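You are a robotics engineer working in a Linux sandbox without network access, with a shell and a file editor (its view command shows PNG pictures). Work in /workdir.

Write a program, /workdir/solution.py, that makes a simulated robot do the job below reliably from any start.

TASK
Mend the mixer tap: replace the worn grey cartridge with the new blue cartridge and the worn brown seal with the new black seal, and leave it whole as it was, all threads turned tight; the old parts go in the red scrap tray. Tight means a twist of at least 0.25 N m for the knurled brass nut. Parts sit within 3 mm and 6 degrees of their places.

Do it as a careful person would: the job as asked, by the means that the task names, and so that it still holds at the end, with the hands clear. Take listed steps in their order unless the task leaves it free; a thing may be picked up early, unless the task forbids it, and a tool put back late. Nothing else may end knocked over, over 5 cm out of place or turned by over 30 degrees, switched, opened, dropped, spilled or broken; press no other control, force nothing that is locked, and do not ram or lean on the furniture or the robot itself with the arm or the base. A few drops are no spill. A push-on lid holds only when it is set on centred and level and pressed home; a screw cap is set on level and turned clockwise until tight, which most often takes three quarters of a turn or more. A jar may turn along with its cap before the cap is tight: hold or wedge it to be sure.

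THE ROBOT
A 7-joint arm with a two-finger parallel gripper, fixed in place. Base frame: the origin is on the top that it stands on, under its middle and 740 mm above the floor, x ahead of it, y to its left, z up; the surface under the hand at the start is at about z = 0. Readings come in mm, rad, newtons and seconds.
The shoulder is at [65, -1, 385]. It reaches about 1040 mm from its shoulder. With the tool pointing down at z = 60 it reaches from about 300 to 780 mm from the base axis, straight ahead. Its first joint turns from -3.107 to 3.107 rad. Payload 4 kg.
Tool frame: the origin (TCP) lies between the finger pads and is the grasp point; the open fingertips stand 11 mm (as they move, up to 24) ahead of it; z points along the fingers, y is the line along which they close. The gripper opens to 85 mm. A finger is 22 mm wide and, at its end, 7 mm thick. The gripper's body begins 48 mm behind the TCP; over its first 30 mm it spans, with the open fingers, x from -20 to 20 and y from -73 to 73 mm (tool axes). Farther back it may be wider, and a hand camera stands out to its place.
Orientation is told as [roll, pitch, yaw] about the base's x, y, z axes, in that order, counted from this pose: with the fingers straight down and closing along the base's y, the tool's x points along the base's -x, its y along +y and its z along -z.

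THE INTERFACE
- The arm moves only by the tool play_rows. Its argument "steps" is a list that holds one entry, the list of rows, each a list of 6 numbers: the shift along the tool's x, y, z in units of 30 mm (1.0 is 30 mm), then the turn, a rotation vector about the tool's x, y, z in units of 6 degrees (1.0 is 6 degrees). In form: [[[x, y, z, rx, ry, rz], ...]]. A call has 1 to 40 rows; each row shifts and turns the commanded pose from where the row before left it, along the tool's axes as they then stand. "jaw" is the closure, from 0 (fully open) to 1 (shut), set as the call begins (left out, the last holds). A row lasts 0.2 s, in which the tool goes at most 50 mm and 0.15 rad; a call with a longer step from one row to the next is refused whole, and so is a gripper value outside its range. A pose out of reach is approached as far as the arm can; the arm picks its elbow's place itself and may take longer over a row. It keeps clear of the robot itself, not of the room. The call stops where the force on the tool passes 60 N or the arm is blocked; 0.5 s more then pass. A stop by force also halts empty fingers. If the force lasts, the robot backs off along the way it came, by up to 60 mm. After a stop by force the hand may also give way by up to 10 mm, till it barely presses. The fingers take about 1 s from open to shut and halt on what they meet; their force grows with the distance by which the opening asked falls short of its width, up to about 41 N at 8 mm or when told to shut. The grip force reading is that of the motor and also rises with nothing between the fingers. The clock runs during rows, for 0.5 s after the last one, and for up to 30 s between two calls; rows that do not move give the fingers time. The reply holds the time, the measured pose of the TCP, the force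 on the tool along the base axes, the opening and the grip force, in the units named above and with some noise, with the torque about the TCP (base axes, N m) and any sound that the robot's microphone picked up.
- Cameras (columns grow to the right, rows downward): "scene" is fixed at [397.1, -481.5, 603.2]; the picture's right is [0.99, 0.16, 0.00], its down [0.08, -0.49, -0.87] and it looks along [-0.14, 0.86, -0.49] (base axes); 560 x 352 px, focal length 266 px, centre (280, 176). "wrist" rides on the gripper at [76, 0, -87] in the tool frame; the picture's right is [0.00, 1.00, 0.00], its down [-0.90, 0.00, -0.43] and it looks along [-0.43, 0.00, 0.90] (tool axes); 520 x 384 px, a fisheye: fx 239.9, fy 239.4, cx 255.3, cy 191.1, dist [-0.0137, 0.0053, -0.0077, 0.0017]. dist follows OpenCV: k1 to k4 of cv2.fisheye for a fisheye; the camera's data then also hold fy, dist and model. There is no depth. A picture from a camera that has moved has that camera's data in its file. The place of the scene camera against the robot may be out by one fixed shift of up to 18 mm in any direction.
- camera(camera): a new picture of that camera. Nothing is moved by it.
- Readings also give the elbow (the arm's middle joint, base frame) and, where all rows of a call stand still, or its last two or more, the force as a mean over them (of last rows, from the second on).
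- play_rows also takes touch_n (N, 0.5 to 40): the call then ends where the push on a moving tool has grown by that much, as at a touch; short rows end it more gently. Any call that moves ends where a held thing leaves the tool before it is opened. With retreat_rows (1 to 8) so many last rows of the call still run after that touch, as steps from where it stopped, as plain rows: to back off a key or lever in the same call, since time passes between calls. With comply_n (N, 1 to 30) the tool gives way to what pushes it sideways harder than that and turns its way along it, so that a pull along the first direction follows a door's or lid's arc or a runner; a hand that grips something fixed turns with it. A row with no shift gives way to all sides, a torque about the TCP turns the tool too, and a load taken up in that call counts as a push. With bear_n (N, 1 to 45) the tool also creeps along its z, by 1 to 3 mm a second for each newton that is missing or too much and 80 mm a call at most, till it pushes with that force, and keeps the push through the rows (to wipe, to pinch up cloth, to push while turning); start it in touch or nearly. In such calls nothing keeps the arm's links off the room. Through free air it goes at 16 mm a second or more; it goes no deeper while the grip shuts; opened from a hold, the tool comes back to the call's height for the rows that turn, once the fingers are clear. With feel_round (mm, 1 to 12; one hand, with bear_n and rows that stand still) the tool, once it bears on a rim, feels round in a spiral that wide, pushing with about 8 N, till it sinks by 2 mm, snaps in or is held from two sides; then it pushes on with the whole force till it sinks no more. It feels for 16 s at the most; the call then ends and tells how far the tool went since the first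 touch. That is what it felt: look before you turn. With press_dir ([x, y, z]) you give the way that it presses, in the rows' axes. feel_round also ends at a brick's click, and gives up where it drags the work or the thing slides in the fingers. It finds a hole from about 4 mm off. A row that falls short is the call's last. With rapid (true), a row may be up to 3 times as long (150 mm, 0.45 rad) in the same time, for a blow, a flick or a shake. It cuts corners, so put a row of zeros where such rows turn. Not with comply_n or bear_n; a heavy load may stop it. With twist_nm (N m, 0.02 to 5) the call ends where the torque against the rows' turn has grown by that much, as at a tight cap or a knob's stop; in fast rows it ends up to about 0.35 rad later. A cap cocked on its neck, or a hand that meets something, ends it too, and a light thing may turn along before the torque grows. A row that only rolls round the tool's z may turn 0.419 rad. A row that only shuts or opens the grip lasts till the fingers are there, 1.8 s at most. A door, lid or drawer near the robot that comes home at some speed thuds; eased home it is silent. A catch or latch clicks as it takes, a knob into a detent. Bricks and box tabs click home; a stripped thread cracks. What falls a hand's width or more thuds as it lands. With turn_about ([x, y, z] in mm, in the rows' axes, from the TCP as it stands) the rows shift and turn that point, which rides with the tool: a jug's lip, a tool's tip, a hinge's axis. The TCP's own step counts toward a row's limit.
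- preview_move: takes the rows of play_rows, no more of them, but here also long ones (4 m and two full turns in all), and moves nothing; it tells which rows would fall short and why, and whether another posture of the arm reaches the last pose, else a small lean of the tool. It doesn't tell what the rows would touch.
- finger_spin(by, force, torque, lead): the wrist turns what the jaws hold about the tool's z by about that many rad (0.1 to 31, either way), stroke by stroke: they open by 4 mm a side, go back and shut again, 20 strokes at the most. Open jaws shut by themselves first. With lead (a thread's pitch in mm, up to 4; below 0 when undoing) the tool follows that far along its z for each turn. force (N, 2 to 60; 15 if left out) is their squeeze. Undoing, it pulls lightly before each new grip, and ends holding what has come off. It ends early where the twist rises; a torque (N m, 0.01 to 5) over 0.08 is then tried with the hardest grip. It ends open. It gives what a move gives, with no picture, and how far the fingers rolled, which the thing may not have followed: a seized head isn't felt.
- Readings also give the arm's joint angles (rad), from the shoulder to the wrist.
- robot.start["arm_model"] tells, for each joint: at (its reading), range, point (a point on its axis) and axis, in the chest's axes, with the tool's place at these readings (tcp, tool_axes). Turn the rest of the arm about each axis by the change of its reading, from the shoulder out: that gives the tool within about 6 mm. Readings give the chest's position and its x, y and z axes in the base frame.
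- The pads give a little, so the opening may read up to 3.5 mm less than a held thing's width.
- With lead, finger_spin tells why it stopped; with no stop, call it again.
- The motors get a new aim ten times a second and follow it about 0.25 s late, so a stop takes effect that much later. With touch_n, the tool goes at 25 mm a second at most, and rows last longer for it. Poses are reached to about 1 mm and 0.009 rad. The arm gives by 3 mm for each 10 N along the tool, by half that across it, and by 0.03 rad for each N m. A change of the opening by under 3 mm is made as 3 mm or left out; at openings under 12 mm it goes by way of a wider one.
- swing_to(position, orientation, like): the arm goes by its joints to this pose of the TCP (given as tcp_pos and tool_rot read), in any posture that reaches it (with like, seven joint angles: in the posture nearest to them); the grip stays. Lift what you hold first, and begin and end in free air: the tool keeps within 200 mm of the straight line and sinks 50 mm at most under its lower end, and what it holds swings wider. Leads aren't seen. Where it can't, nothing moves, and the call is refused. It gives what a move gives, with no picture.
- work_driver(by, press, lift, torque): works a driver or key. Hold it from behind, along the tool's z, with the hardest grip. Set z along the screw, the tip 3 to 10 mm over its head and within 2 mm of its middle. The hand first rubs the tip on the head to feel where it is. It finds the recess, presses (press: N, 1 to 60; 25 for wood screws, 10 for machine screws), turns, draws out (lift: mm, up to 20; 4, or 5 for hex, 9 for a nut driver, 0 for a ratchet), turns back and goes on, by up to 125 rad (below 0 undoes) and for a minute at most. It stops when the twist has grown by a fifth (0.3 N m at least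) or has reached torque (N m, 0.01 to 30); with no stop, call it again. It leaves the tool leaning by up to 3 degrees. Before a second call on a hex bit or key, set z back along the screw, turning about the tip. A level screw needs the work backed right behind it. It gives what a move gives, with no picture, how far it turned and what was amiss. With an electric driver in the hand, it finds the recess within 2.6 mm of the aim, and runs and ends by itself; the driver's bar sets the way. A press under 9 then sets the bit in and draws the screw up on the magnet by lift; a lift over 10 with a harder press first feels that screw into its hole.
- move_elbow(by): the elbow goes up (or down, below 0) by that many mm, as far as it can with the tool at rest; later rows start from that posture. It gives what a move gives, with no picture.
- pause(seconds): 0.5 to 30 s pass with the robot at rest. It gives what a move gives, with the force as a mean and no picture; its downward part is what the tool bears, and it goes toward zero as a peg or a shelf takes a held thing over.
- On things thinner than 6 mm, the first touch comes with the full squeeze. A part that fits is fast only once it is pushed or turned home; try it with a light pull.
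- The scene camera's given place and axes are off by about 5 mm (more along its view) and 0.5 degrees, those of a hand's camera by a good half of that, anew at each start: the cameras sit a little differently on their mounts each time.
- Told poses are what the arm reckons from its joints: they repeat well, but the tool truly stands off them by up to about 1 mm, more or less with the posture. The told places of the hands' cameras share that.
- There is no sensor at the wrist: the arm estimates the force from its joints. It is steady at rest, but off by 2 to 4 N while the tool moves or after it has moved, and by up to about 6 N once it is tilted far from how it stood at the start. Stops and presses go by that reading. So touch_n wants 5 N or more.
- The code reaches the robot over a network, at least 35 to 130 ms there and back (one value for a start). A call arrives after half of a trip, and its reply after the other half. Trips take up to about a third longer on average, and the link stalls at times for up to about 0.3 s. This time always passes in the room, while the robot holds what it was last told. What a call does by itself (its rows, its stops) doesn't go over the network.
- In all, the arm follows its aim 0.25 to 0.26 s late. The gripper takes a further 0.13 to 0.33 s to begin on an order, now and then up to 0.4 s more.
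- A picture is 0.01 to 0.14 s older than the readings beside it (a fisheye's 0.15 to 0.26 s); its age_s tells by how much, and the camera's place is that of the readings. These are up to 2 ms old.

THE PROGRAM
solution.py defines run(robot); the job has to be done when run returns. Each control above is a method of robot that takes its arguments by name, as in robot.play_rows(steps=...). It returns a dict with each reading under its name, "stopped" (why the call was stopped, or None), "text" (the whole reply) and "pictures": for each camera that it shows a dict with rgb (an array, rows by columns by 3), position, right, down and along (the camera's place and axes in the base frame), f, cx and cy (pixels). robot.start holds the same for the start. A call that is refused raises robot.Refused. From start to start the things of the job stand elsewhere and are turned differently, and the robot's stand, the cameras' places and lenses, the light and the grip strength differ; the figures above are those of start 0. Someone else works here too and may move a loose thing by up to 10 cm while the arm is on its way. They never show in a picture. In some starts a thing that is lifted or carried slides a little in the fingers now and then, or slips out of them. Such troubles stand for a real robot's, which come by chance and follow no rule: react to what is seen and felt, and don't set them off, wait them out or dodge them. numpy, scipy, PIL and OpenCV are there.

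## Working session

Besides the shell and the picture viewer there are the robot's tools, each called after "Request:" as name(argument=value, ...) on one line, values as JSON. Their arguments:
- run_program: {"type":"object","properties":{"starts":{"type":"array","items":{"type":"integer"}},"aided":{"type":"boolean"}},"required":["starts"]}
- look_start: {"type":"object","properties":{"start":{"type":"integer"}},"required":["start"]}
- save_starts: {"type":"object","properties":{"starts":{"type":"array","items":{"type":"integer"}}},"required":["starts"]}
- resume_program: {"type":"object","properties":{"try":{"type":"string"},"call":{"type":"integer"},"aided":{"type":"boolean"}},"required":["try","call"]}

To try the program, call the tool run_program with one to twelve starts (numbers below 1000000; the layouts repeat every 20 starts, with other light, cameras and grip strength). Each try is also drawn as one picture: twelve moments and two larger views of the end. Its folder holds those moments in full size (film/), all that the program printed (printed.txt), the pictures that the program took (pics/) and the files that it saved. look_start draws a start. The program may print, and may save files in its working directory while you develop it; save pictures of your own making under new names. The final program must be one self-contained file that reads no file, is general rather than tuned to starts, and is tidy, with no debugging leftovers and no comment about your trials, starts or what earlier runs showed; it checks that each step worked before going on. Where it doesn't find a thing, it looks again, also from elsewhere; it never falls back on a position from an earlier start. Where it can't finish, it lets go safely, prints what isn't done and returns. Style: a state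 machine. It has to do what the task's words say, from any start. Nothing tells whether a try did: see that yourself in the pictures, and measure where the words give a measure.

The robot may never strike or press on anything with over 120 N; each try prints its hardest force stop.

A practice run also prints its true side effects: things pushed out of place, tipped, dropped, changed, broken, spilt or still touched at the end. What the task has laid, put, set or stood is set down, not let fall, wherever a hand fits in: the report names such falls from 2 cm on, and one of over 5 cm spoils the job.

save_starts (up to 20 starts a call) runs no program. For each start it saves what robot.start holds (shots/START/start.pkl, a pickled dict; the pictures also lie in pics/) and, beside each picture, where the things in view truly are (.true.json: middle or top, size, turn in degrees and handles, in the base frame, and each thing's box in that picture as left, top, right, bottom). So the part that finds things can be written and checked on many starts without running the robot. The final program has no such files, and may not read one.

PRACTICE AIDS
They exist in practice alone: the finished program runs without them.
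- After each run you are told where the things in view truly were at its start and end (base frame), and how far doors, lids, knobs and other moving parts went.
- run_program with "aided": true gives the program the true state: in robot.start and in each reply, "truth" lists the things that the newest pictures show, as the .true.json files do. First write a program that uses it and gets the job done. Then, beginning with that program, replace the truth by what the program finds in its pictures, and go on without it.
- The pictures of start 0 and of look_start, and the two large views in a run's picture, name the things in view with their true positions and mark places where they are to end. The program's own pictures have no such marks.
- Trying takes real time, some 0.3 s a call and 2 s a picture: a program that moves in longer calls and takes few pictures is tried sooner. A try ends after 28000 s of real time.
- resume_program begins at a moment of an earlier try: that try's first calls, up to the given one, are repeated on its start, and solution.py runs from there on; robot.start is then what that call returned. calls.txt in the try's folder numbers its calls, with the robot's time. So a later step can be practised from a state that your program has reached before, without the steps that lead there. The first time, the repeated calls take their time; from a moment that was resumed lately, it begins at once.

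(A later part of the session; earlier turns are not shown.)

View /tmp/all_scene0.png

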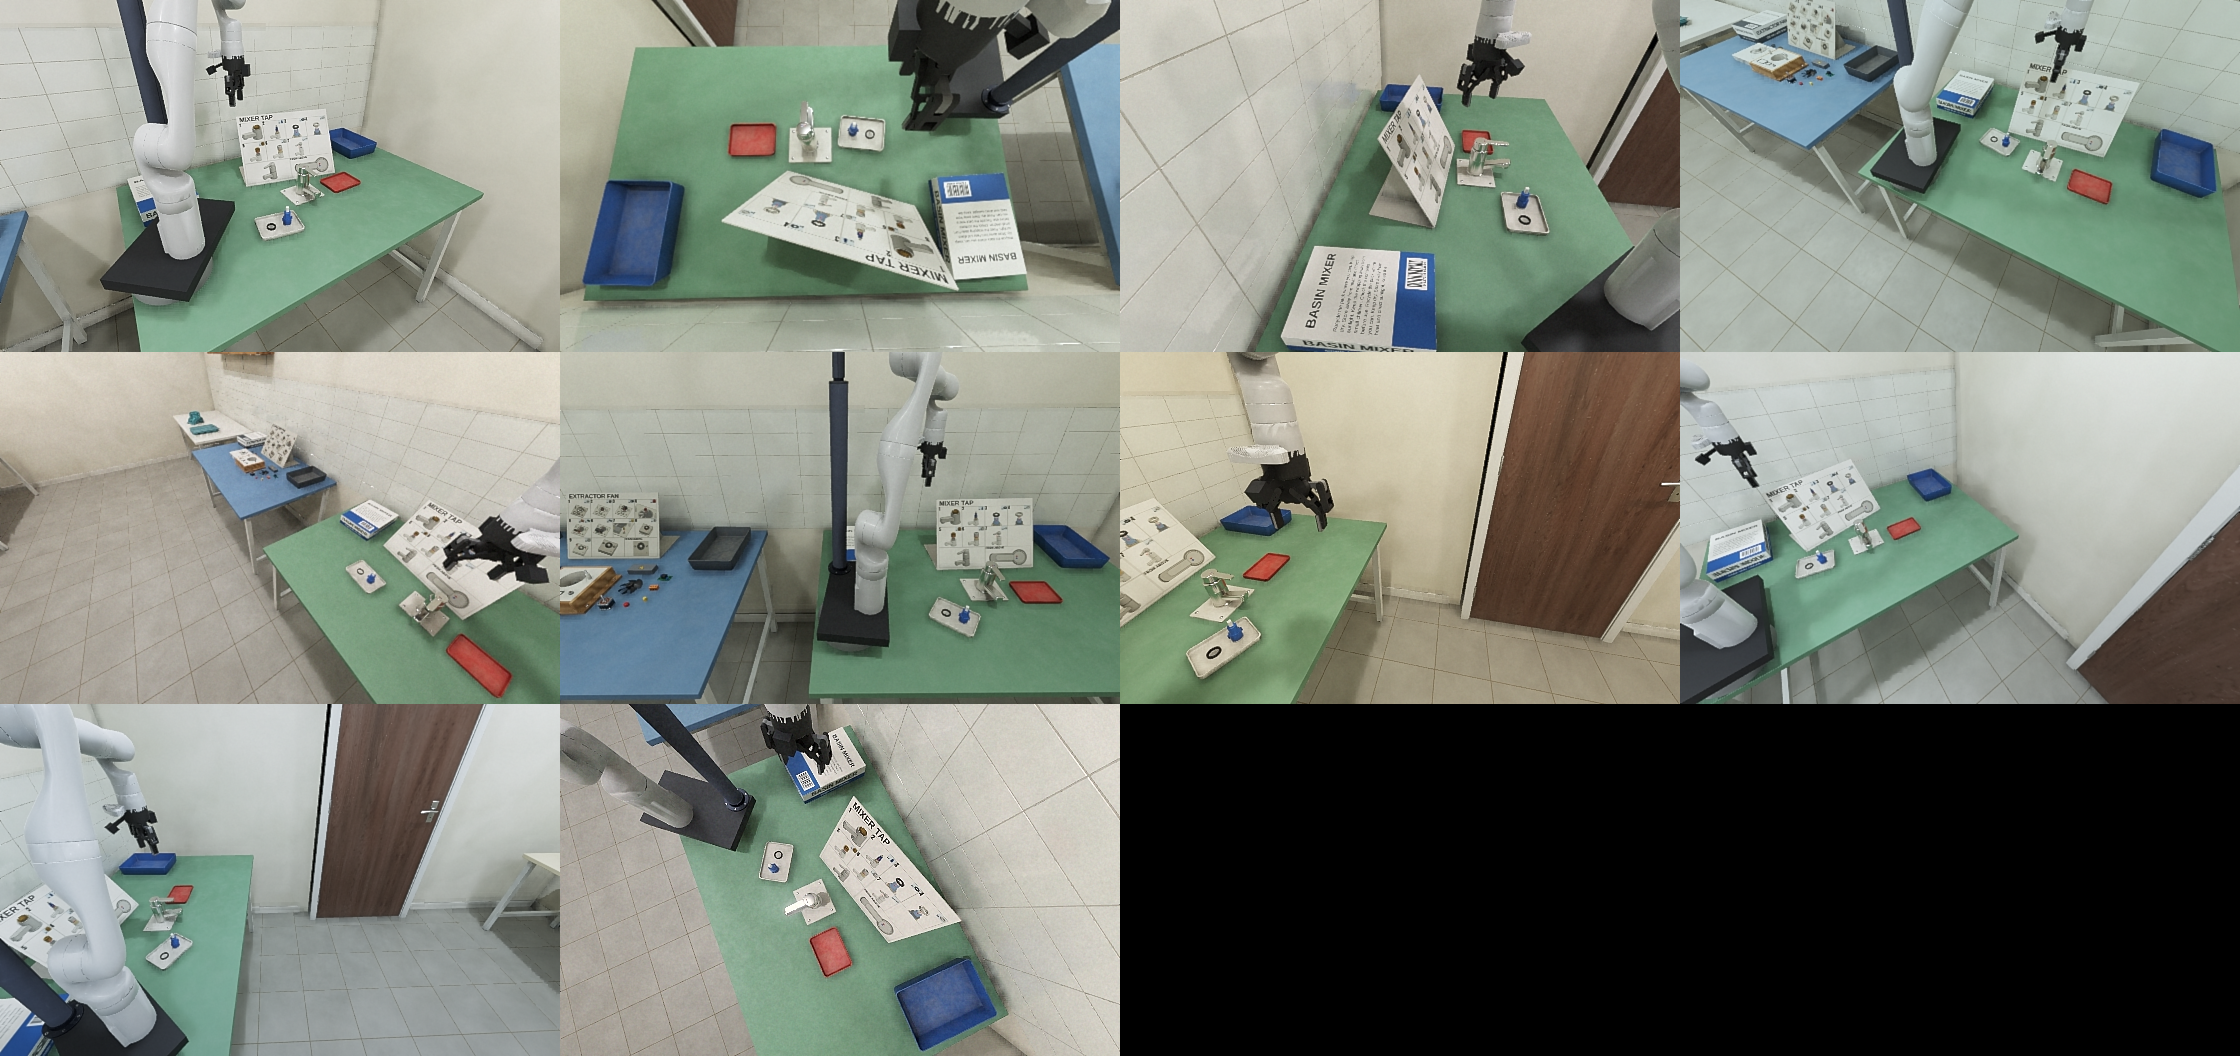

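View /tmp/all_wrist0.png

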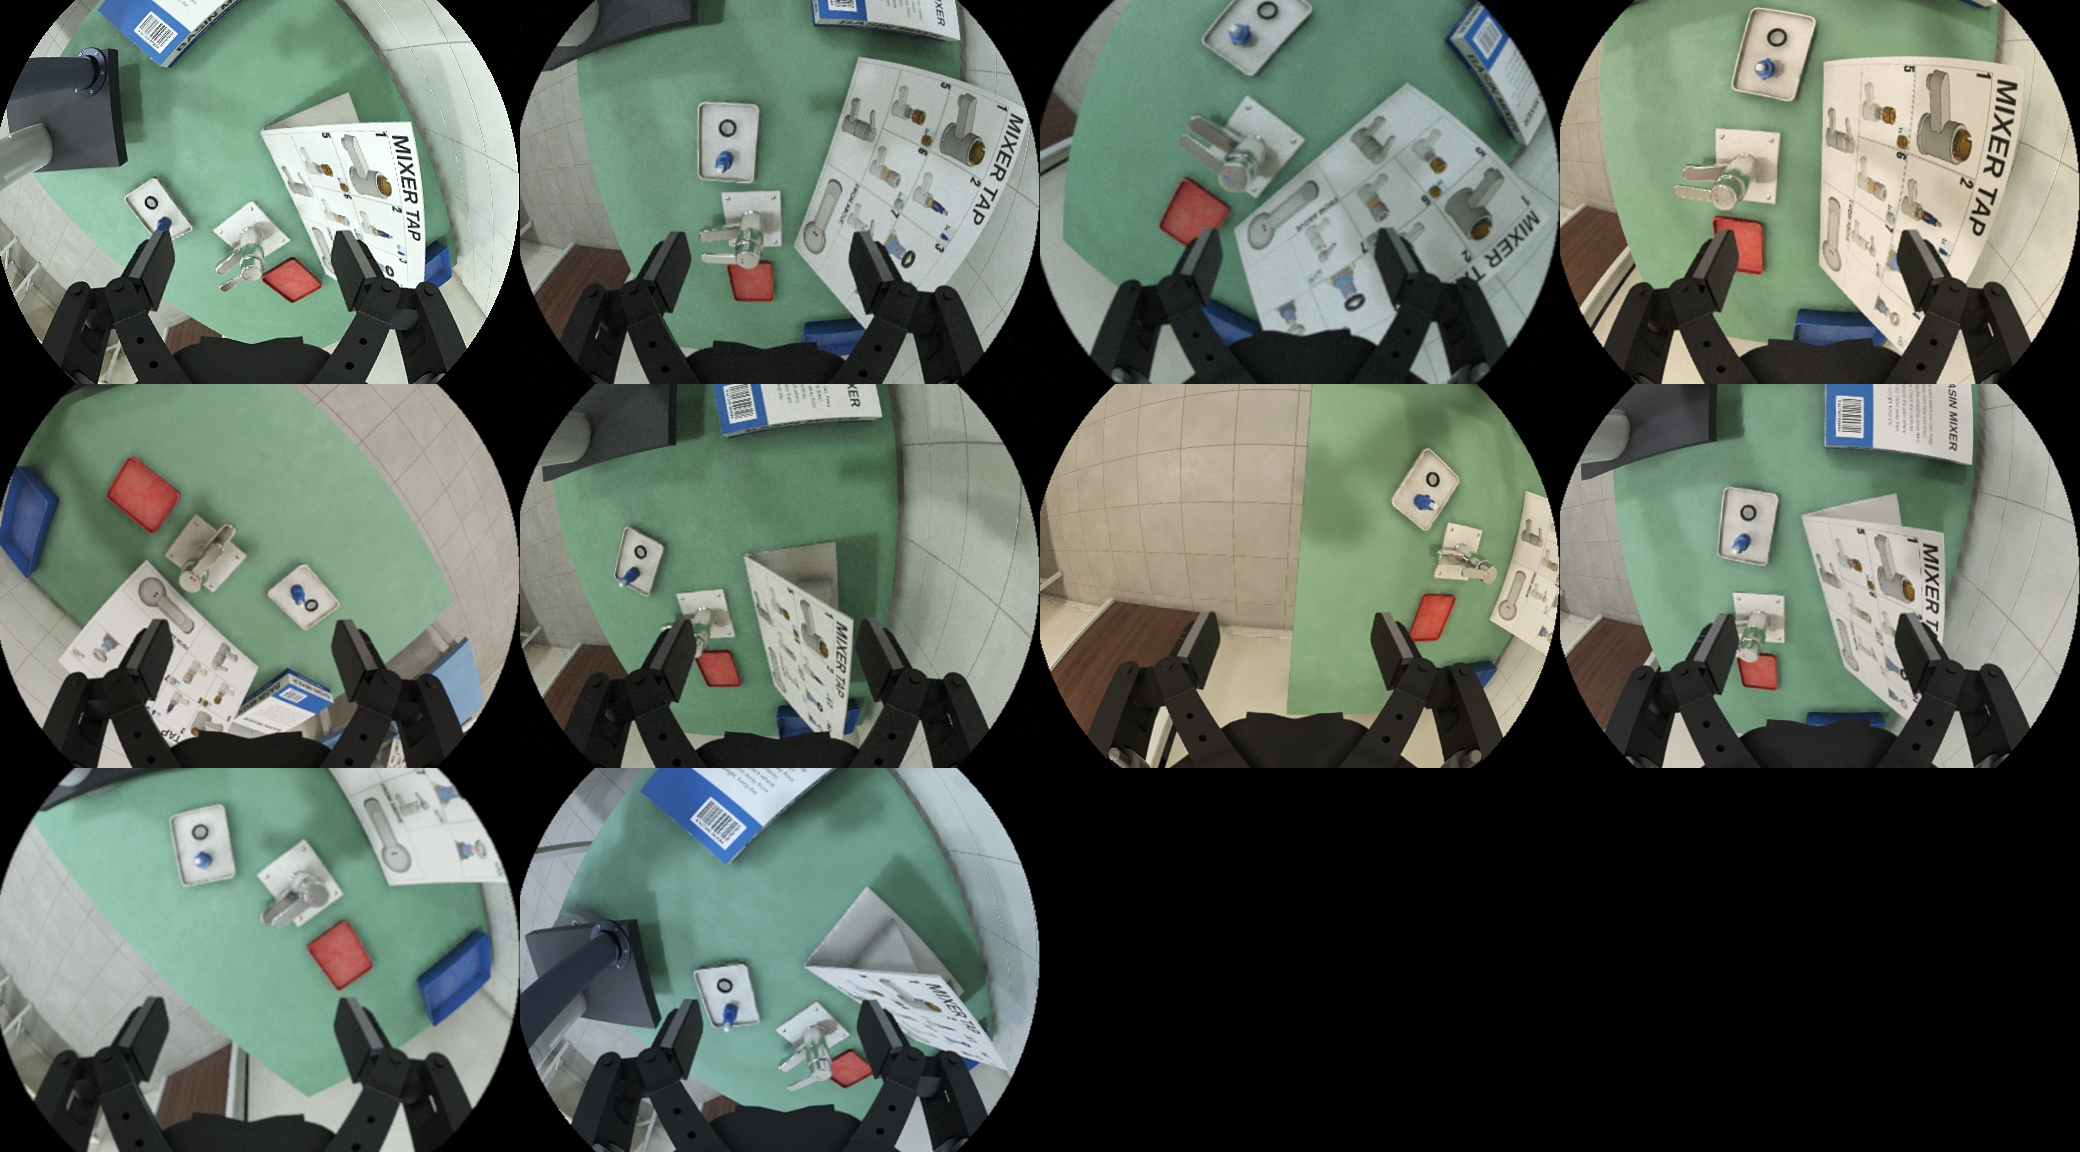

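View /tmp/all_wrist1.png

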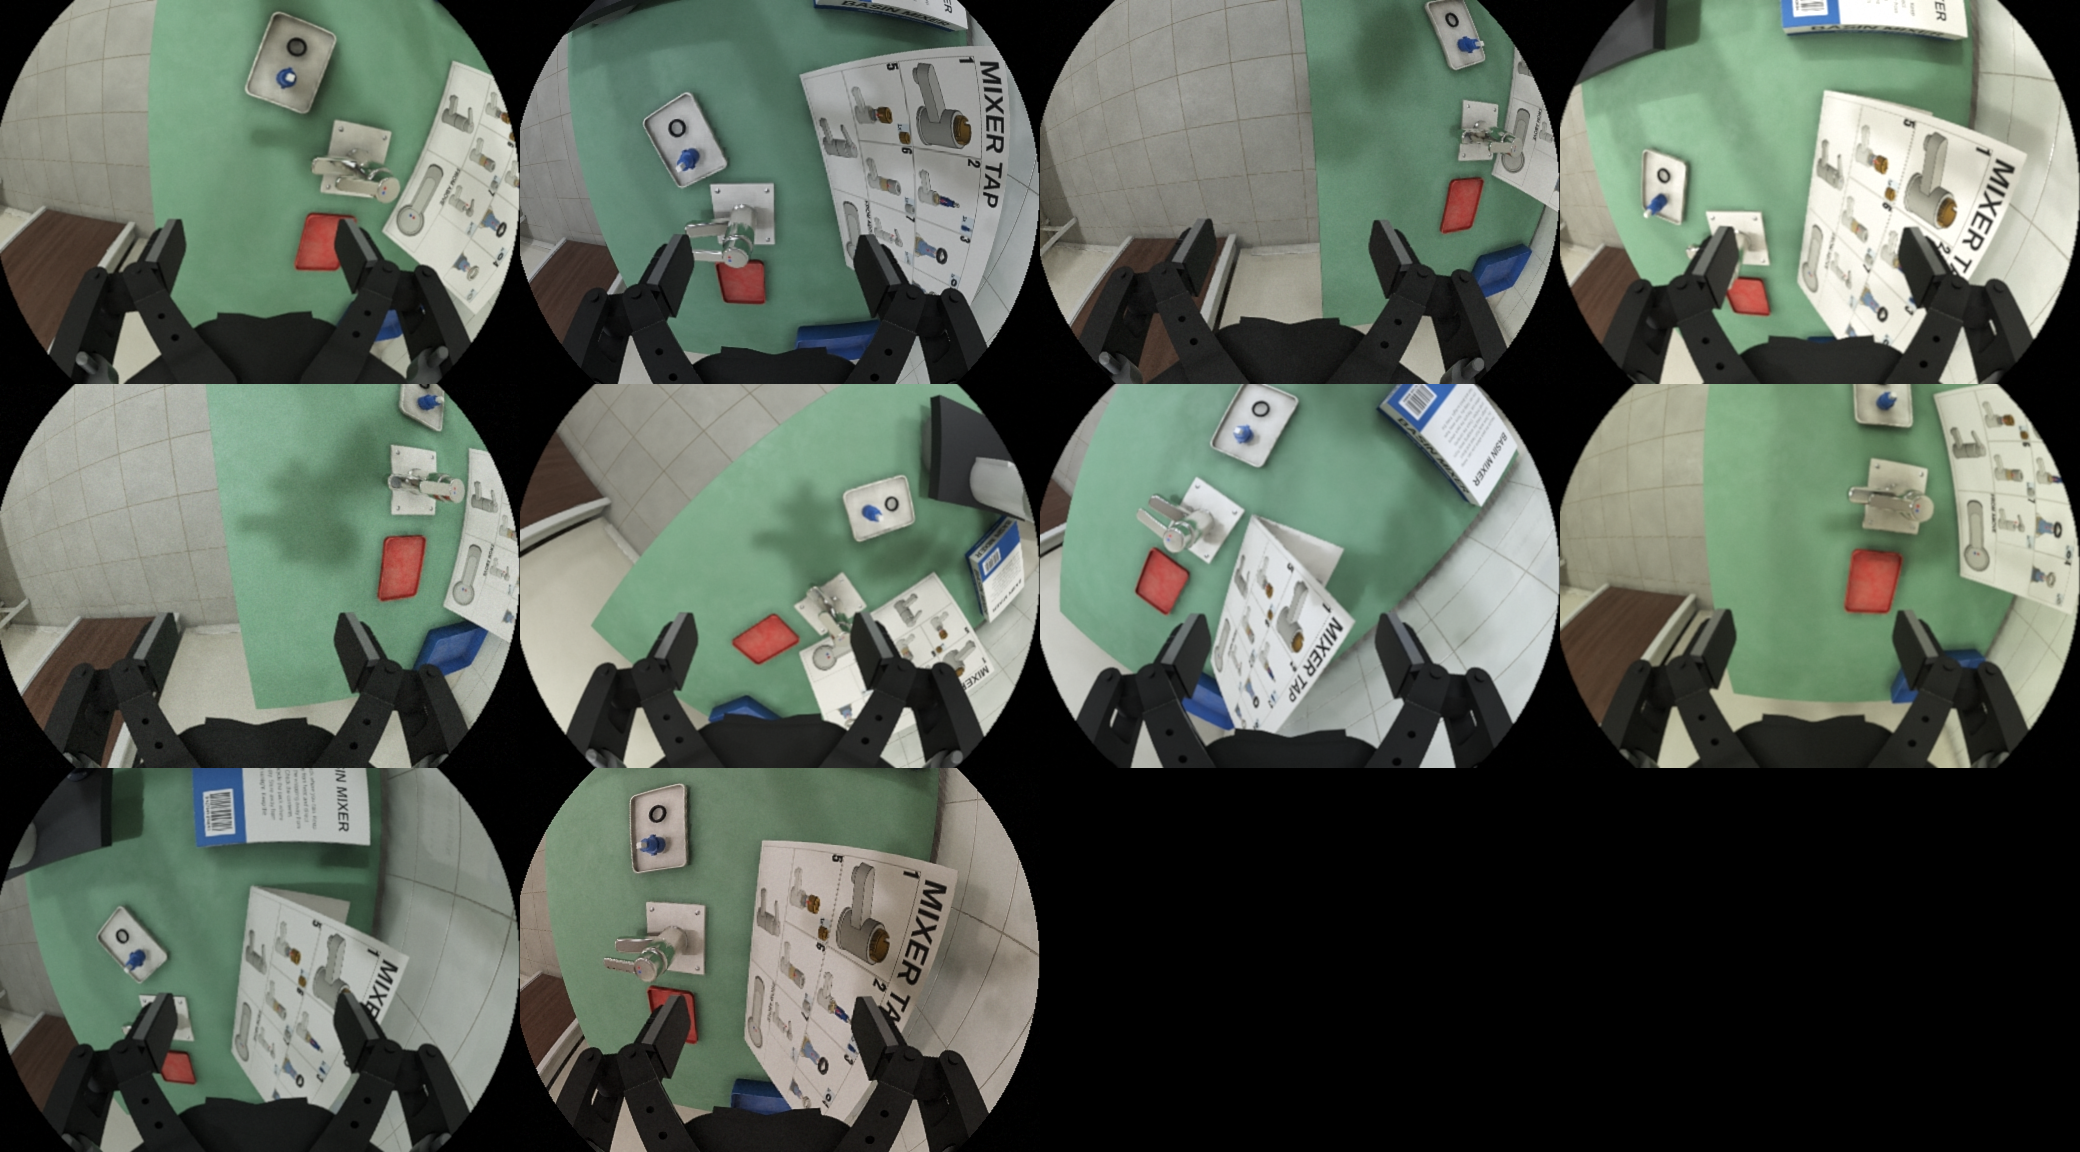

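```bash
mkdir -p /workdir/dev && cd /workdir/dev && cat > base.py <<'EOF'
import math, pickle, json
import numpy as np
import cv2
from scipy.spatial.transform import Rotation as Rot

R0 = np.diag([-1.0, 1.0, -1.0])
def rpy2R(rpy): return Rot.from_euler('xyz', rpy).as_matrix() @ R0
def R2rpy(R): return Rot.from_matrix(R @ R0).as_euler('xyz')
def down(yaw): return rpy2R([0, 0, yaw])
def wrap(a): return (a + math.pi) % (2 * math.pi) - math.pi

class Arm:
    def __init__(s, robot):
        s.r = robot; s.last = robot.start; s.n = 0; s.truth = {}
        s.note(robot.start)
    def note(s, rep):
        if 'tcp_pos' in rep: s.last = rep
        tr = rep.get('truth')
        if tr:
            for t in (tr['things'] if isinstance(tr, dict) else tr): s.truth[t['name']] = t
        return rep
    @property
    def p(s): return np.array(s.last['tcp_pos'], float)
    @property
    def R(s): return rpy2R(s.last['tool_rot'])
    def rows(s, p, R, step=40.0, turn=0.14):
        p0, Ra = s.p, s.R
        rv = Rot.from_matrix(Ra.T @ R).as_rotvec()
        d = np.asarray(p, float) - p0
        n = max(1, int(math.ceil(max(np.linalg.norm(d) / step, np.linalg.norm(rv) / turn))))
        out = []
        for i in range(n):
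            Ri = Ra @ Rot.from_rotvec(rv * i / n).as_matrix()
            out.append([*(Ri.T @ d / n / 30.0), *(rv / n / math.radians(6))])
        return [[float(v) for v in r] for r in out]
    def play(s, rows, **kw):
        rep = s.note(s.r.play_rows(steps=[rows], **kw))
        return rep
    def move(s, p, R=None, step=40.0, turn=0.14, hold=0, **kw):
        rows = s.rows(p, s.R if R is None else R, step, turn) + [[0.0] * 6] * hold
        while rows:
            rep = s.play(rows[:40], **kw); rows = rows[40:]
            if rep['stopped']: break
        return rep
    def jaw(s, w, n=1):
        return s.play([[0.0] * 6] * n, jaw=float(np.clip(1 - w / 85.0, 0, 1)))
    def show(s, tag=''):
        l = s.last
        print(tag, 't', l['clock'], 'p', l['tcp_pos'], 'rot', l['tool_rot'], 'F', l['ft_force'], 'T', l['ft_torque'], 'w', l['width'], 'ff', l['finger_force'], 'stop', l['stopped'])
    def snap(s, name, cam='wrist'):
        rep = s.note(s.r.camera(camera=cam))
        pic = rep['pictures'][cam]
        d = dict(pic); d['tcp'] = s.last['tcp_pos']; d['rot'] = s.last['tool_rot']; d['truth'] = rep.get('truth'); d['width'] = s.last['width']
        pickle.dump(d, open(f'{name}.pkl', 'wb'))
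        return pic
EOF
cat > e1.py <<'EOF'
def run(robot):
    a = Arm(robot)
    print(robot.start.get('truth'))
    L = a.truth['tap leaflet']; c = np.array(L['centre']); yaw = math.radians(L['yaw'])
    ex = np.array([math.cos(yaw), math.sin(yaw), 0]); ey = np.array([-math.sin(yaw), math.cos(yaw), 0]); ez = np.array([0, 0, 1.])
    up = ey * math.sin(.47) + ez * math.cos(.47); nrm = ey * math.cos(.47) - ez * math.sin(.47)
    foot = c * [1, 1, 0] - 96 * ey
    rep = a.move(a.p + [0, -60, 40]); print(rep['text']); print(rep.keys())
    R = Rot.from_rotvec(ex * math.radians(25)).as_matrix() @ down(yaw + math.pi / 2)
    al = R @ np.array([-.43, 0, .903])
    k = 0
    for v, us in ((235, (-150, -50, 50, 150)), (160, (110, 0, -120))):
        for u in us:
            tgt = foot + ex * u + up * v
            cam = tgt - al * (150 if v > 200 else 175)
            p = cam - R @ np.array([76, 0, -87.])
            a.move(p, R); a.show(f'v{k} want {p.round(1)}')
            a.snap(f'leaf{k}'); k += 1
    a.move(a.p + [0, -60, 80])
    S = a.truth['chrome shroud']; c = np.array(S['centre'])
    for j, (dz, yy) in enumerate(((80, 0), (80, 1.0), (70, 1.57))):
        a.move([c[0], c[1], 135 + dz], down(yy)); a.show('tap'); a.snap(f'tap{j}')
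    S = a.truth['new blue cartridge']; c = np.array(S['centre'])
    a.move([c[0], c[1], 220], down(0))
    for j, (dz, yy) in enumerate(((110, 0), (100, 1.3))):
        a.move([c[0], c[1], dz], down(yy)); a.show('cart'); rep=a.snap(f'cart{j}')
    print(a.last['text'])
EOF
cat base.py e1.py > ../solution.py
```

```text
(no output)
```

Request:
run_program(starts=[3], aided=true)

```text
start 3: the program ran to its end; ended at 27 s after 27 calls; force stops 0; side effects: none; picture: runs/002_start3/film.png
truly, at the start (base frame, mm): new blue cartridge middle [314.0, 263.0, 40.0], turned -15.0 degrees; new black seal middle [258.0, 278.0, 8.0], turned -15.0 degrees; chrome shroud middle [487.0, 213.0, 87.0], turned -7.0 degrees; mixer handle middle [483.0, 182.0, 119.0], turned -7.0 degrees; red scrap tray top [673.0, 171.0, 4.0], turned -7.0 degrees; tap leaflet middle [513.0, 449.0, 133.0], turned 0.0 degrees; spares tray middle [285.0, 271.0, 8.0], turned -15.0 degrees; red scrap tray middle [673.0, 171.0, 8.0], turned -7.0 degrees
truly, at the end (base frame, mm): new blue cartridge middle [314.0, 263.0, 40.0], turned -15.0 degrees; new black seal middle [258.0, 278.0, 8.0], turned -15.0 degrees; chrome shroud middle [487.0, 213.0, 87.0], turned -7.0 degrees; mixer handle middle [483.0, 182.0, 119.0], turned -7.0 degrees; red scrap tray top [673.0, 171.0, 4.0], turned -7.0 degrees; spares tray middle [285.0, 271.0, 8.0], turned -15.0 degrees; tap leaflet middle [513.0, 449.0, 133.0], turned 0.0 degrees; red scrap tray middle [673.0, 171.0, 8.0], turned -7.0 degrees; basin mixer box middle [30.0, 528.0, 30.0], turned -4.0 degrees
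8.0, 79.2, 775.1]
joints allow a turn about the tool's z of: [6.283, -0.698]
chest position: [0.1, -0.0, 384.8]
chest axes: [[1.0, 0.0, 0.0], [0.0, 1.0, 0.0], [0.0, 0.0, 1.0]]
dict_keys(['stopped', 'text', 'clock', 'tcp_pos', 'tool_rot', 'ft_force', 'ft_torque', 'width', 'finger_force', 'joint angles', 'elbow', "joints allow a turn about the tool's z of", 'chest position', 'chest axes', 'truth', 'pictures'])
v0 want [363.  449.4 258.3] t 4.5 p [363.4, 449.4, 258.5] rot [0.0, -0.437, 1.574] F [1.5, -0.8, -3.6] T [0.38, 0.16, 0.09] w 85.3 ff 0.0 stop None
v1 want [463.  449.4 258.3] t 6.2 p [461.0, 447.5, 257.5] rot [0.002, -0.436, 1.554] F [1.4, -0.8, -0.6] T [0.11, 0.19, 0.14] w 85.3 ff 0.0 stop None
v2 want [563.  449.4 258.3] t 7.1 p [460.9, 447.5, 257.8] rot [0.0, -0.436, 1.554] F [1.4, -0.7, -0.6] T [0.11, 0.17, 0.15] w 85.3 ff 0.1 stop None
v3 want [663.  449.4 258.3] t 8.0 p [462.4, 447.0, 257.7] rot [0.0, -0.436, 1.554] F [2.8, -1.7, 1.0] T [0.14, 0.35, 0.24] w 85.3 ff 0.0 stop None
v4 want [623.  396.1 207.3] t 8.9 p [463.5, 446.5, 256.6] rot [0.0, -0.436, 1.554] F [2.5, -0.3, 0.0] T [-0.01, 0.41, 0.15] w 85.3 ff 0.1 stop None
v5 want [513.  396.1 207.3] t 9.8 p [464.2, 445.2, 255.3] rot [0.0, -0.436, 1.546] F [-0.5, 0.8, 1.2] T [-0.18, 0.01, 0.2] w 85.3 ff 0.2 stop None
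v6 want [393.  396.1 207.3] t 11.2 p [393.4, 395.7, 207.2] rot [-0.007, -0.438, 1.573] F [0.9, -1.5, -1.4] T [0.33, 0.25, 0.13] w 85.3 ff 0.0 stop None
tap t 15.7 p [487.7, 212.5, 215.6] rot [-0.003, 0.002, 0.0] F [0.9, 0.0, -0.2] T [-0.08, 0.07, 0.03] w 85.3 ff 0.1 stop None
tap t 18.0 p [486.9, 213.3, 214.6] rot [0.002, -0.002, 1.002] F [1.8, 0.0, -1.5] T [-0.01, 0.23, -0.06] w 85.3 ff 0.1 stop None
tap t 20.2 p [485.9, 212.6, 206.6] rot [0.002, 0.002, 1.454] F [1.6, -1.2, -0.5] T [0.22, 0.15, -0.09] w 85.3 ff 0.0 stop None
cart t 24.4 p [313.1, 263.4, 109.8] rot [-0.007, 0.007, 0.003] F [0.7, -0.8, -1.6] T [0.03, -0.11, 0.05] w 85.3 ff 0.1 stop None
cart t 27.1 p [314.9, 262.7, 100.1] rot [0.001, -0.005, 1.302] F [1.6, -0.4, 0.8] T [0.05, 0.27, 0.06] w 85.3 ff 0.1 stop None
clock: 27.1
tcp_pos: [314.9, 262.7, 100.1]
tool_rot: [0.001, -0.005, 1.302]
ft_force: [1.6, -0.4, 0.8]
ft_torque: [0.05, 0.27, 0.06]
width: 85.3
finger_force: 0.1
joint angles: [0.012, 1.456, -1.504, 2.11, 1.508, 1.45, 2.328]
elbow: [477.1, -5.9, 440.1]
joints allow a turn about the tool's z of: [5.411, -0.698]
chest position: [0.1, -0.0, 384.8]
chest axes: [[1.0, 0.0, 0.0], [0.0, 1.0, 0.0], [0.0, 0.0, 1.0]]
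```

```bash
cd /workdir; ls runs/002_start3 runs/002_start3/pics | head -80; head -c 3500 runs/002_start3/printed.txt; echo; cat runs/002_start3/calls.txt | cut -c1-200 | head -30
```

```text
runs/002_start3:
calls.txt
cart0.pkl
cart1.pkl
film
film.png
leaf0.pkl
leaf1.pkl
leaf2.pkl
leaf3.pkl
leaf4.pkl
leaf5.pkl
leaf6.pkl
pics
printed.txt
solution.py
tap0.pkl
tap1.pkl
tap2.pkl

runs/002_start3/pics:
000_scene.json
000_scene.png
000_wrist.json
000_wrist.png
003_wrist.json
003_wrist.png
006_wrist.json
006_wrist.png
008_wrist.json
008_wrist.png
010_wrist.json
010_wrist.png
012_wrist.json
012_wrist.png
014_wrist.json
014_wrist.png
016_wrist.json
016_wrist.png
020_wrist.json
020_wrist.png
023_wrist.json
023_wrist.png
025_wrist.json
025_wrist.png
029_wrist.json
029_wrist.png
031_wrist.json
031_wrist.png
[{'name': 'new blue cartridge', 'centre': [314.0, 263.0, 40.0], 'size': [36.0, 30.0, 72.0], 'yaw': -15.0, 'tilt': 0, 'foot_top_z': [4.0, 76.0]}, {'name': 'new black seal', 'centre': [258.0, 278.0, 8.0], 'size': [33.0, 33.0, 8.0], 'yaw': -15.0, 'tilt': 0, 'foot_top_z': [4.0, 12.0]}, {'name': 'chrome shroud', 'centre': [487.0, 213.0, 87.0], 'size': [51.0, 51.0, 38.0], 'yaw': -7.0, 'tilt': 0, 'foot_top_z': [68.0, 106.0]}, {'name': 'mixer handle', 'centre': [483.0, 182.0, 119.0], 'size': [42.0, 104.0, 25.0], 'yaw': -7.0, 'tilt': 2, 'foot_top_z': [105.0, 133.0]}, {'name': 'red scrap tray', 'top': [673.0, 171.0, 4.0], 'size': [140.0, 100.0], 'yaw': -7.0}, {'name': 'tap leaflet', 'centre': [513.0, 449.0, 133.0], 'size': [420.0, 193.0, 265.0], 'yaw': 0.0, 'tilt': 0, 'foot_top_z': [0.0, 265.0]}, {'name': 'spares tray', 'centre': [285.0, 271.0, 8.0], 'size': [150.0, 110.0, 16.0], 'yaw': -15.0, 'tilt': 0, 'foot_top_z': [0.0, 16.0]}, {'name': 'red scrap tray', 'centre': [673.0, 171.0, 8.0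], 'size': [150.0, 110.0, 16.0], 'yaw': -7.0, 'tilt': 0, 'foot_top_z': [0.0, 16.0]}]
clock: 1.5
tcp_pos: [417.3, 281.4, 366.3]
tool_rot: [0.0, 0.0, 0.0]
ft_force: [0.3, -1.5, -1.7]
ft_torque: [0.15, 0.03, -0.08]
width: 85.3
finger_force: 0.0
joint angles: [0.553, 0.389, -0.161, 1.508, 0.065, 1.25, 2.419]
elbow: [198.0, 79.2, 775.1]
joints allow a turn about the tool's z of: [6.283, -0.698]
chest position: [0.1, -0.0, 384.8]
chest axes: [[1.0, 0.0, 0.0], [0.0, 1.0, 0.0], [0.0, 0.0, 1.0]]
dict_keys(['stopped', 'text', 'clock', 'tcp_pos', 'tool_rot', 'ft_force', 'ft_torque', 'width', 'finger_force', 'joint angles', 'elbow', "joints allow a turn about the tool's z of", 'chest position', 'chest axes', 'truth', 'pictures'])
v0 want [363.  449.4 258.3] t 4.5 p [363.4, 449.4, 258.5] rot [0.0, -0.437, 1.574] F [1.5, -0.8, -3.6] T [0.38, 0.16, 0.09] w 85.3 ff 0.0 stop None
v1 want [463.  449.4 258.3] t 6.2 p [461.0, 447.5, 257.5] rot [0.002, -0.436, 1.554] F [1.4, -0.8, -0.6] T [0.11, 0.19, 0.14] w 85.3 ff 0.0 stop None
v2 want [563.  449.4 258.3] t 7.1 p [460.9, 447.5, 257.8] rot [0.0, -0.436, 1.554] F [1.4, -0.7, -0.6] T [0.11, 0.17, 0.15] w 85.3 ff 0.1 stop None
v3 want [663.  449.4 258.3] t 8.0 p [462.4, 447.0, 257.7] rot [0.0, -0.436, 1.554] F [2.8, -1.7, 1.0] T [0.14, 0.35, 0.24] w 85.3 ff 0.0 stop None
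v4 want [623.  396.1 207.3] t 8.9 p [463.5, 446.5, 256.6] rot [0.0, -0.436, 1.554] F [2.5, -0.3, 0.0] T [-0.01, 0.41, 0.15] w 85.3 ff 0.1 stop None
v5 want [513.  396.1 207.3] t 9.8 p [464.2, 445.2, 255.3] rot [0.0, -0.436, 1.546] F [-0.5, 0.8, 1.2] T [-0.18, 0.01, 0.2] w 85.3 ff 0.2 stop None
v6 want [393.  396.1 207.3] t 11.2 p [393.4, 395.7, 207.2] rot [-0.007, -0.438, 1.573] F [0.9, -1.5, -1.4] T [0.33, 0.25, 0.13] w 85.3 ff 0.0 stop None
tap t 15.7 p [487.7, 212.5, 215.6] rot [-0.003, 0.002, 0.0] F [0.9, 0.0, -0.2] T [-0.08, 0.07, 0.03] w 85.3 ff 0.1 stop None
tap t 18.0 p [486.9, 213.3, 214.6] rot [0.002, -0.002, 1.002] F [1.8, 0.0, -1.5] T [-0.01, 0.23, -0.06] w 85.3 ff 0.1 stop None
tap t 20.2 p [485.9, 212.6, 206.6] rot [0.002, 0.002, 1.454] F [1.6, -1.2, -0.5] T [0.22, 0.15, -0.09] w 85.3 ff 0.0 stop None
cart t 24.4 p [313.1, 263.4, 109.8] rot [-0.007, 0.007, 0.003] F [0.7, -0.8, -1.6] T [0.03, -0.11, 0.05] w 85.3 ff 0.1 stop None
cart t 27.1 p [314.9, 262.7, 100.1] rot [0.001, -0.005, 1.302] F [1.6, -0.4, 0.8] T [0.05, 0.27, 0.06] w 85.3 ff 0.1 stop None
clock: 27.1
tcp_pos: [314.9, 262.7, 100.1]
tool_rot: [0.001, -0.005, 1.302]
ft_force: [1.6, -0.4, 0.8]
ft
1 1.5 s play_rows
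2 4.5 s play_rows
3 4.5 s camera
4 6.2 s play_rows
5 6.3 s camera
6 7.1 s play_rows
7 7.2 s camera
8 8.0 s play_rows
9 8.1 s camera
10 8.9 s play_rows
11 9.0 s camera
12 9.8 s play_rows
13 9.9 s camera
14 11.2 s play_rows
15 11.3 s camera
16 12.6 s play_rows
17 15.7 s play_rows
18 15.8 s camera
19 18.0 s play_rows
20 18.1 s camera
21 20.2 s play_rows
22 20.2 s camera
23 23.0 s play_rows
24 24.4 s play_rows
25 24.4 s camera
26 27.1 s play_rows
27 27.2 s camera
```

View /workdir/runs/002_start3/film.png

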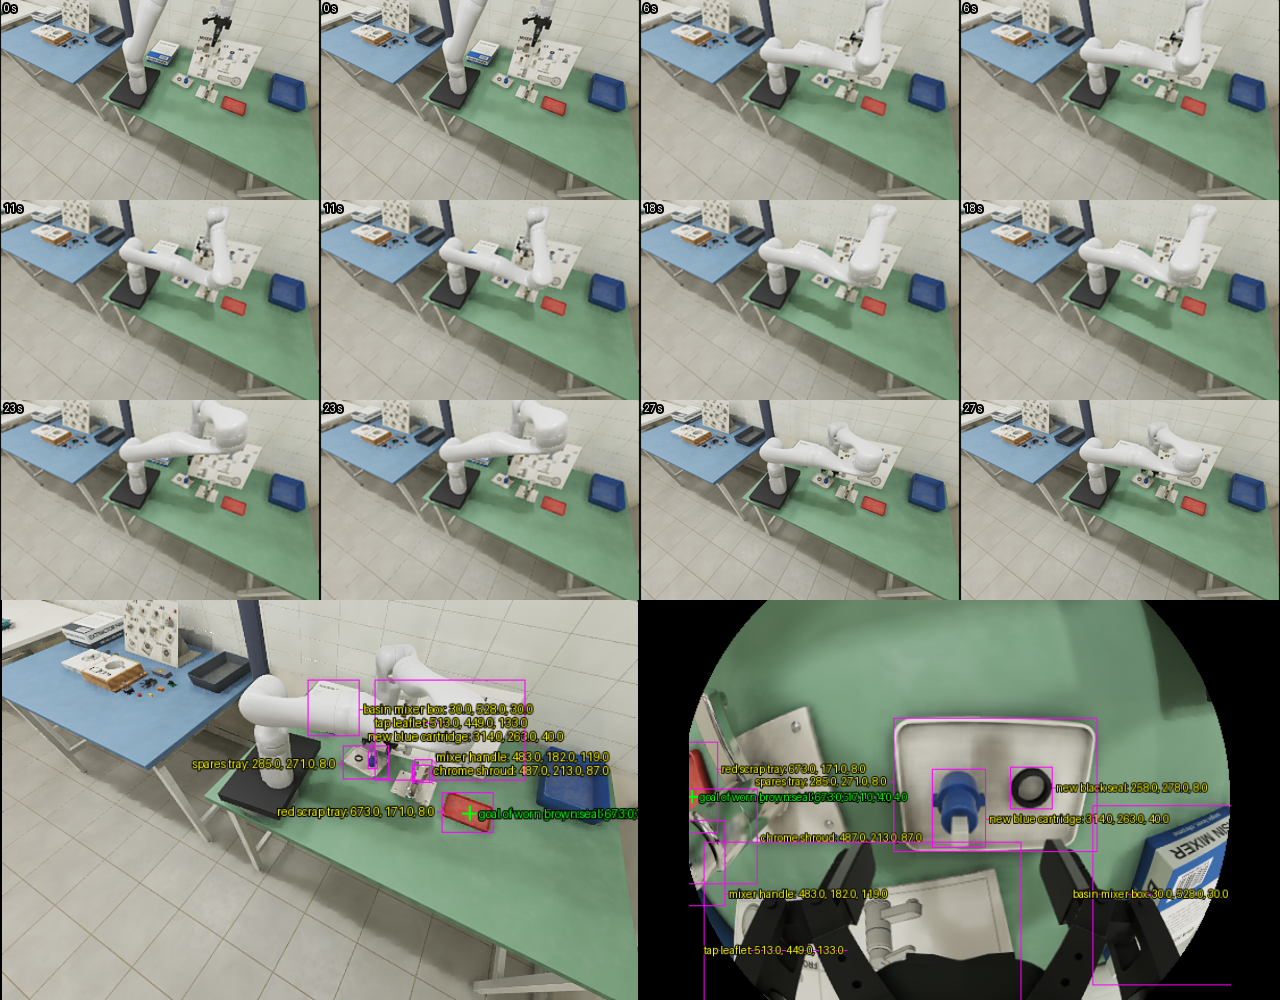

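```bash
cd /workdir/dev && cat > tools.py <<'EOF'
import pickle, numpy as np, cv2, math, sys
from PIL import Image
def load(p): return pickle.load(open(p,'rb'))
def project(pic, P):
    P=np.asarray(P,float); d=P-pic['position']
    x,y,z=d@pic['right'],d@pic['down'],d@pic['along']
    if pic.get('model')=='fisheye':
        r=np.hypot(x,y); th=np.arctan2(r,z); k=pic['dist']; t2=th*th
        td=th*(1+t2*(k[0]+t2*(k[1]+t2*(k[2]+t2*k[3])))); s=td/np.maximum(r,1e-9)
        return np.stack([pic['f']*x*s+pic['cx'],pic['fy']*y*s+pic['cy']],-1)
    return np.stack([pic['f']*x/z+pic['cx'],pic['f']*y/z+pic['cy']],-1)
def plane(pic,o,ex,ey,w,h,s):
    u,v=np.meshgrid((np.arange(int(w*s))+.5)/s-w/2,(np.arange(int(h*s))+.5)/s-h/2)
    P=np.asarray(o)+u[...,None]*np.asarray(ex)+v[...,None]*np.asarray(ey)
    q=project(pic,P).astype(np.float32)
    return cv2.remap(pic['rgb'],q[...,0],q[...,1],cv2.INTER_CUBIC)
def sheet(ims,cols,path):
    h=max(i.shape[0] for i in ims); w=max(i.shape[1] for i in ims)
    M=np.zeros((h*((len(ims)+cols-1)//cols),w*cols,3),np.uint8)
    for k,i in enumerate(ims):
        if i.ndim==2: i=np.dstack([i]*3)
        M[k//cols*h:k//cols*h+i.shape[0],k%cols*w:k%cols*w+i.shape[1]]=i
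    Image.fromarray(M).save(path)
def crop(pic,box,s):
    return cv2.resize(pic['rgb'][box[1]:box[3],box[0]:box[2]],None,fx=s,fy=s,interpolation=cv2.INTER_CUBIC)
EOF
python3 -c "
from tools import *
r='../runs/002_start3/'
up=np.array([0,math.sin(.47),math.cos(.47)])
ims=[plane(load(r+n+'.pkl'),np.array([513+u,353,0])+up*190,[1,0,0],-up,230,200,3.5) for n,u in (('leaf0',-100),('leaf5',50))]
sheet(ims,2,'/tmp/a.png')
ims=[crop(load(r+n+'.pkl'),(130,60,390,300),2.2) for n in ('tap0','tap1','tap2','cart0','cart1')]
sheet(ims,3,'/tmp/b.png')
"
```

```text
(no output)
```

View /tmp/a.png

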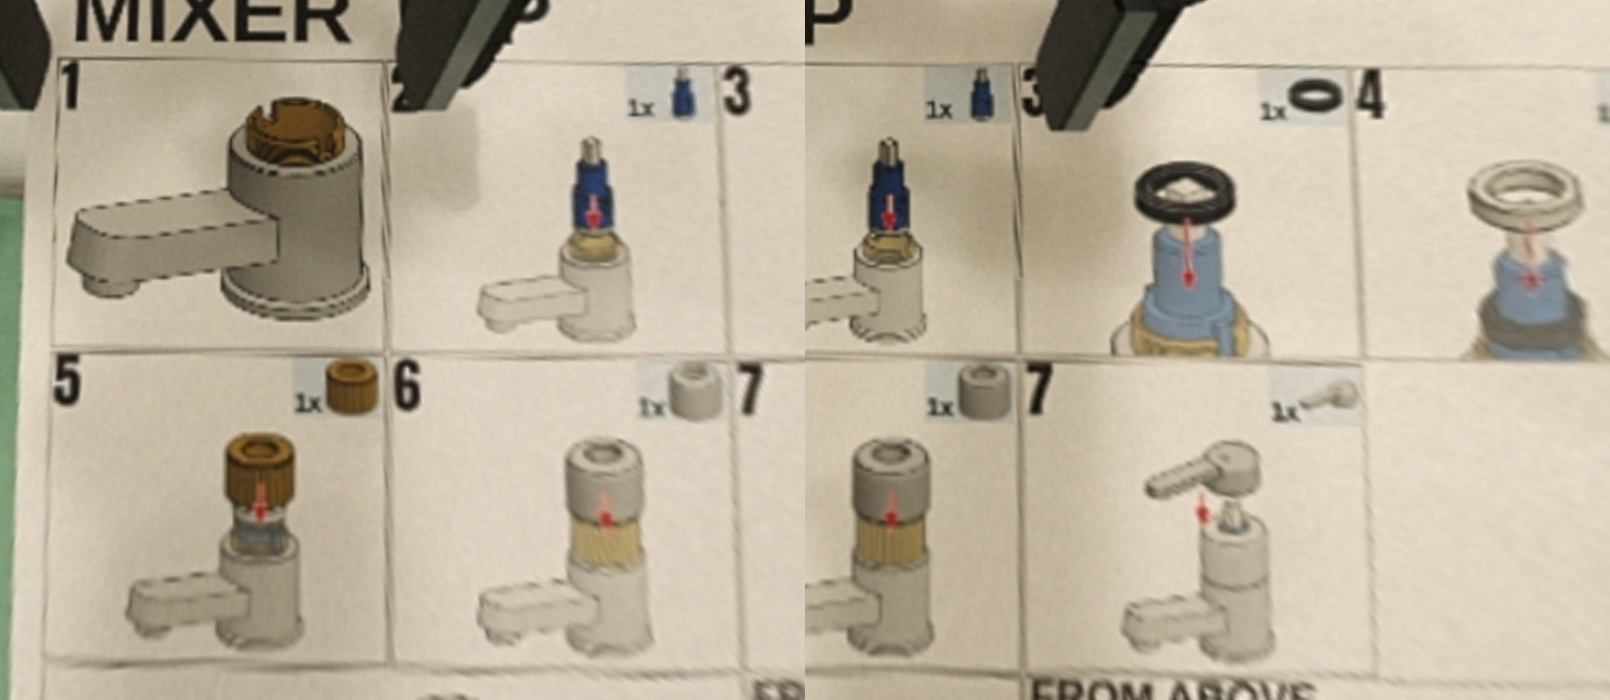

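View /tmp/b.png

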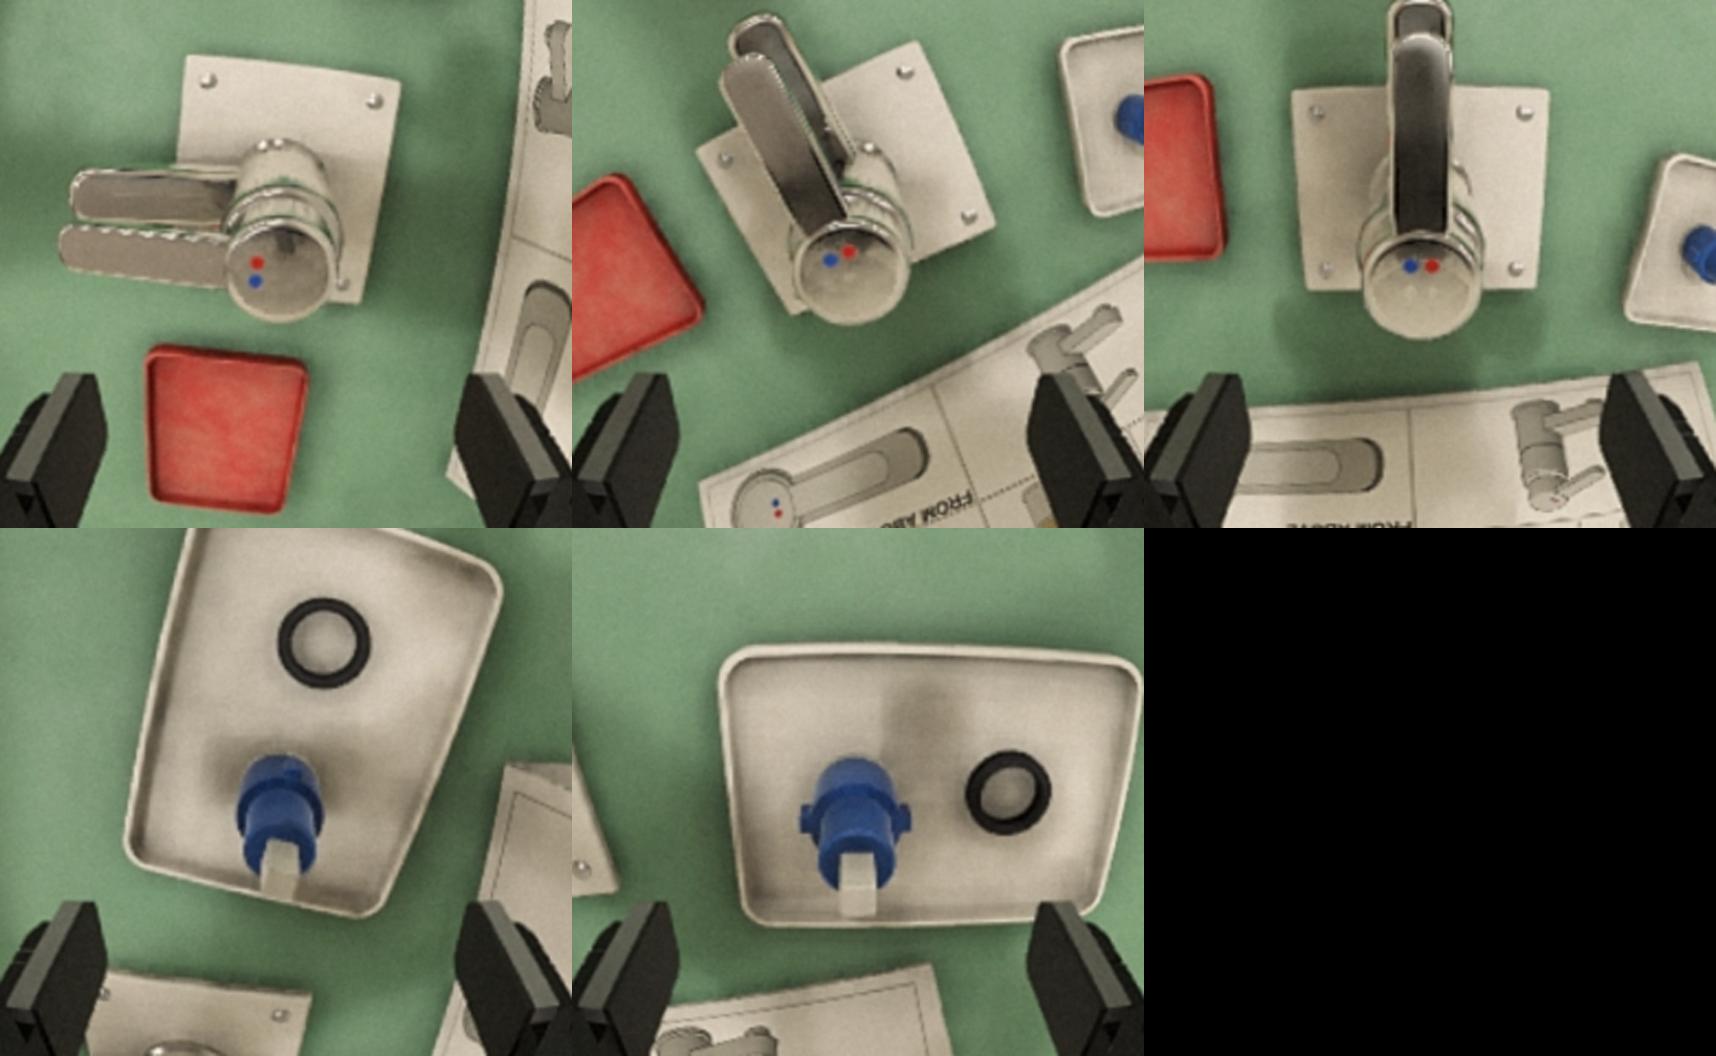

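```bash
cd /workdir/dev && cat > e2.py <<'EOF'
def turn_to(a, p, yaw):
    """yaw is unwrapped against the current one"""
    y0 = a.last['tool_rot'][2]
    n = max(1, int(abs(yaw - y0) / 2.5) + 1)
    p0 = a.p
    for i in range(1, n + 1):
        a.move(p0 + (np.array(p) - p0) * i / n, down(y0 + (yaw - y0) * i / n))
def run(robot):
    a = Arm(robot)
    S = a.truth['chrome shroud']; c = np.array(S['centre']); ty = math.radians(S['yaw'])
    yaw = ty + math.pi / 2
    a.move([c[0], c[1], 300])
    turn_to(a, [c[0], c[1], 200], yaw - 2 * math.pi); print(a.last['text'])
    for i in range(4):
        a.move([c[0], c[1], 200], down(yaw)); a.show('again')
    for i in range(3):
        a.play([[0.] * 6]); a.show('zero')
    for i in range(5):
        a.play([[0.3 / 30, 0, 0, 0, 0, 0]]); a.show('x.3')
    for i in range(5):
        a.play([[0, 0.3 / 30, 0, 0, 0, 0]]); a.show('y.3')
    for i in range(3):
        a.play([[0, 0, 0, 0.05, 0, 0]]); a.show('rx .005')
    for i in range(3):
        a.play([[0, 0, 0, 0, 0, 0.05]]); a.show('rz .005')
    a.move([c[0], c[1], 131], down(yaw)); a.show('down')
    a.move([c[0], c[1], 131], down(yaw)); a.show('down')
    a.snap('h0')
    a.jaw(0); a.show('grip'); print(a.last['text'])
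    for i in range(8):
        a.play([[0, 0, -2.5 / 30, 0, 0, 0]]); a.show('up')
    a.play([[0, 0, -5 / 30, 0, 0, 0]] * 6); a.show('up')
    a.snap('h1')
    print(a.last['truth'])
EOF
cat base.py e2.py > ../solution.py
```

```text
(no output)
```

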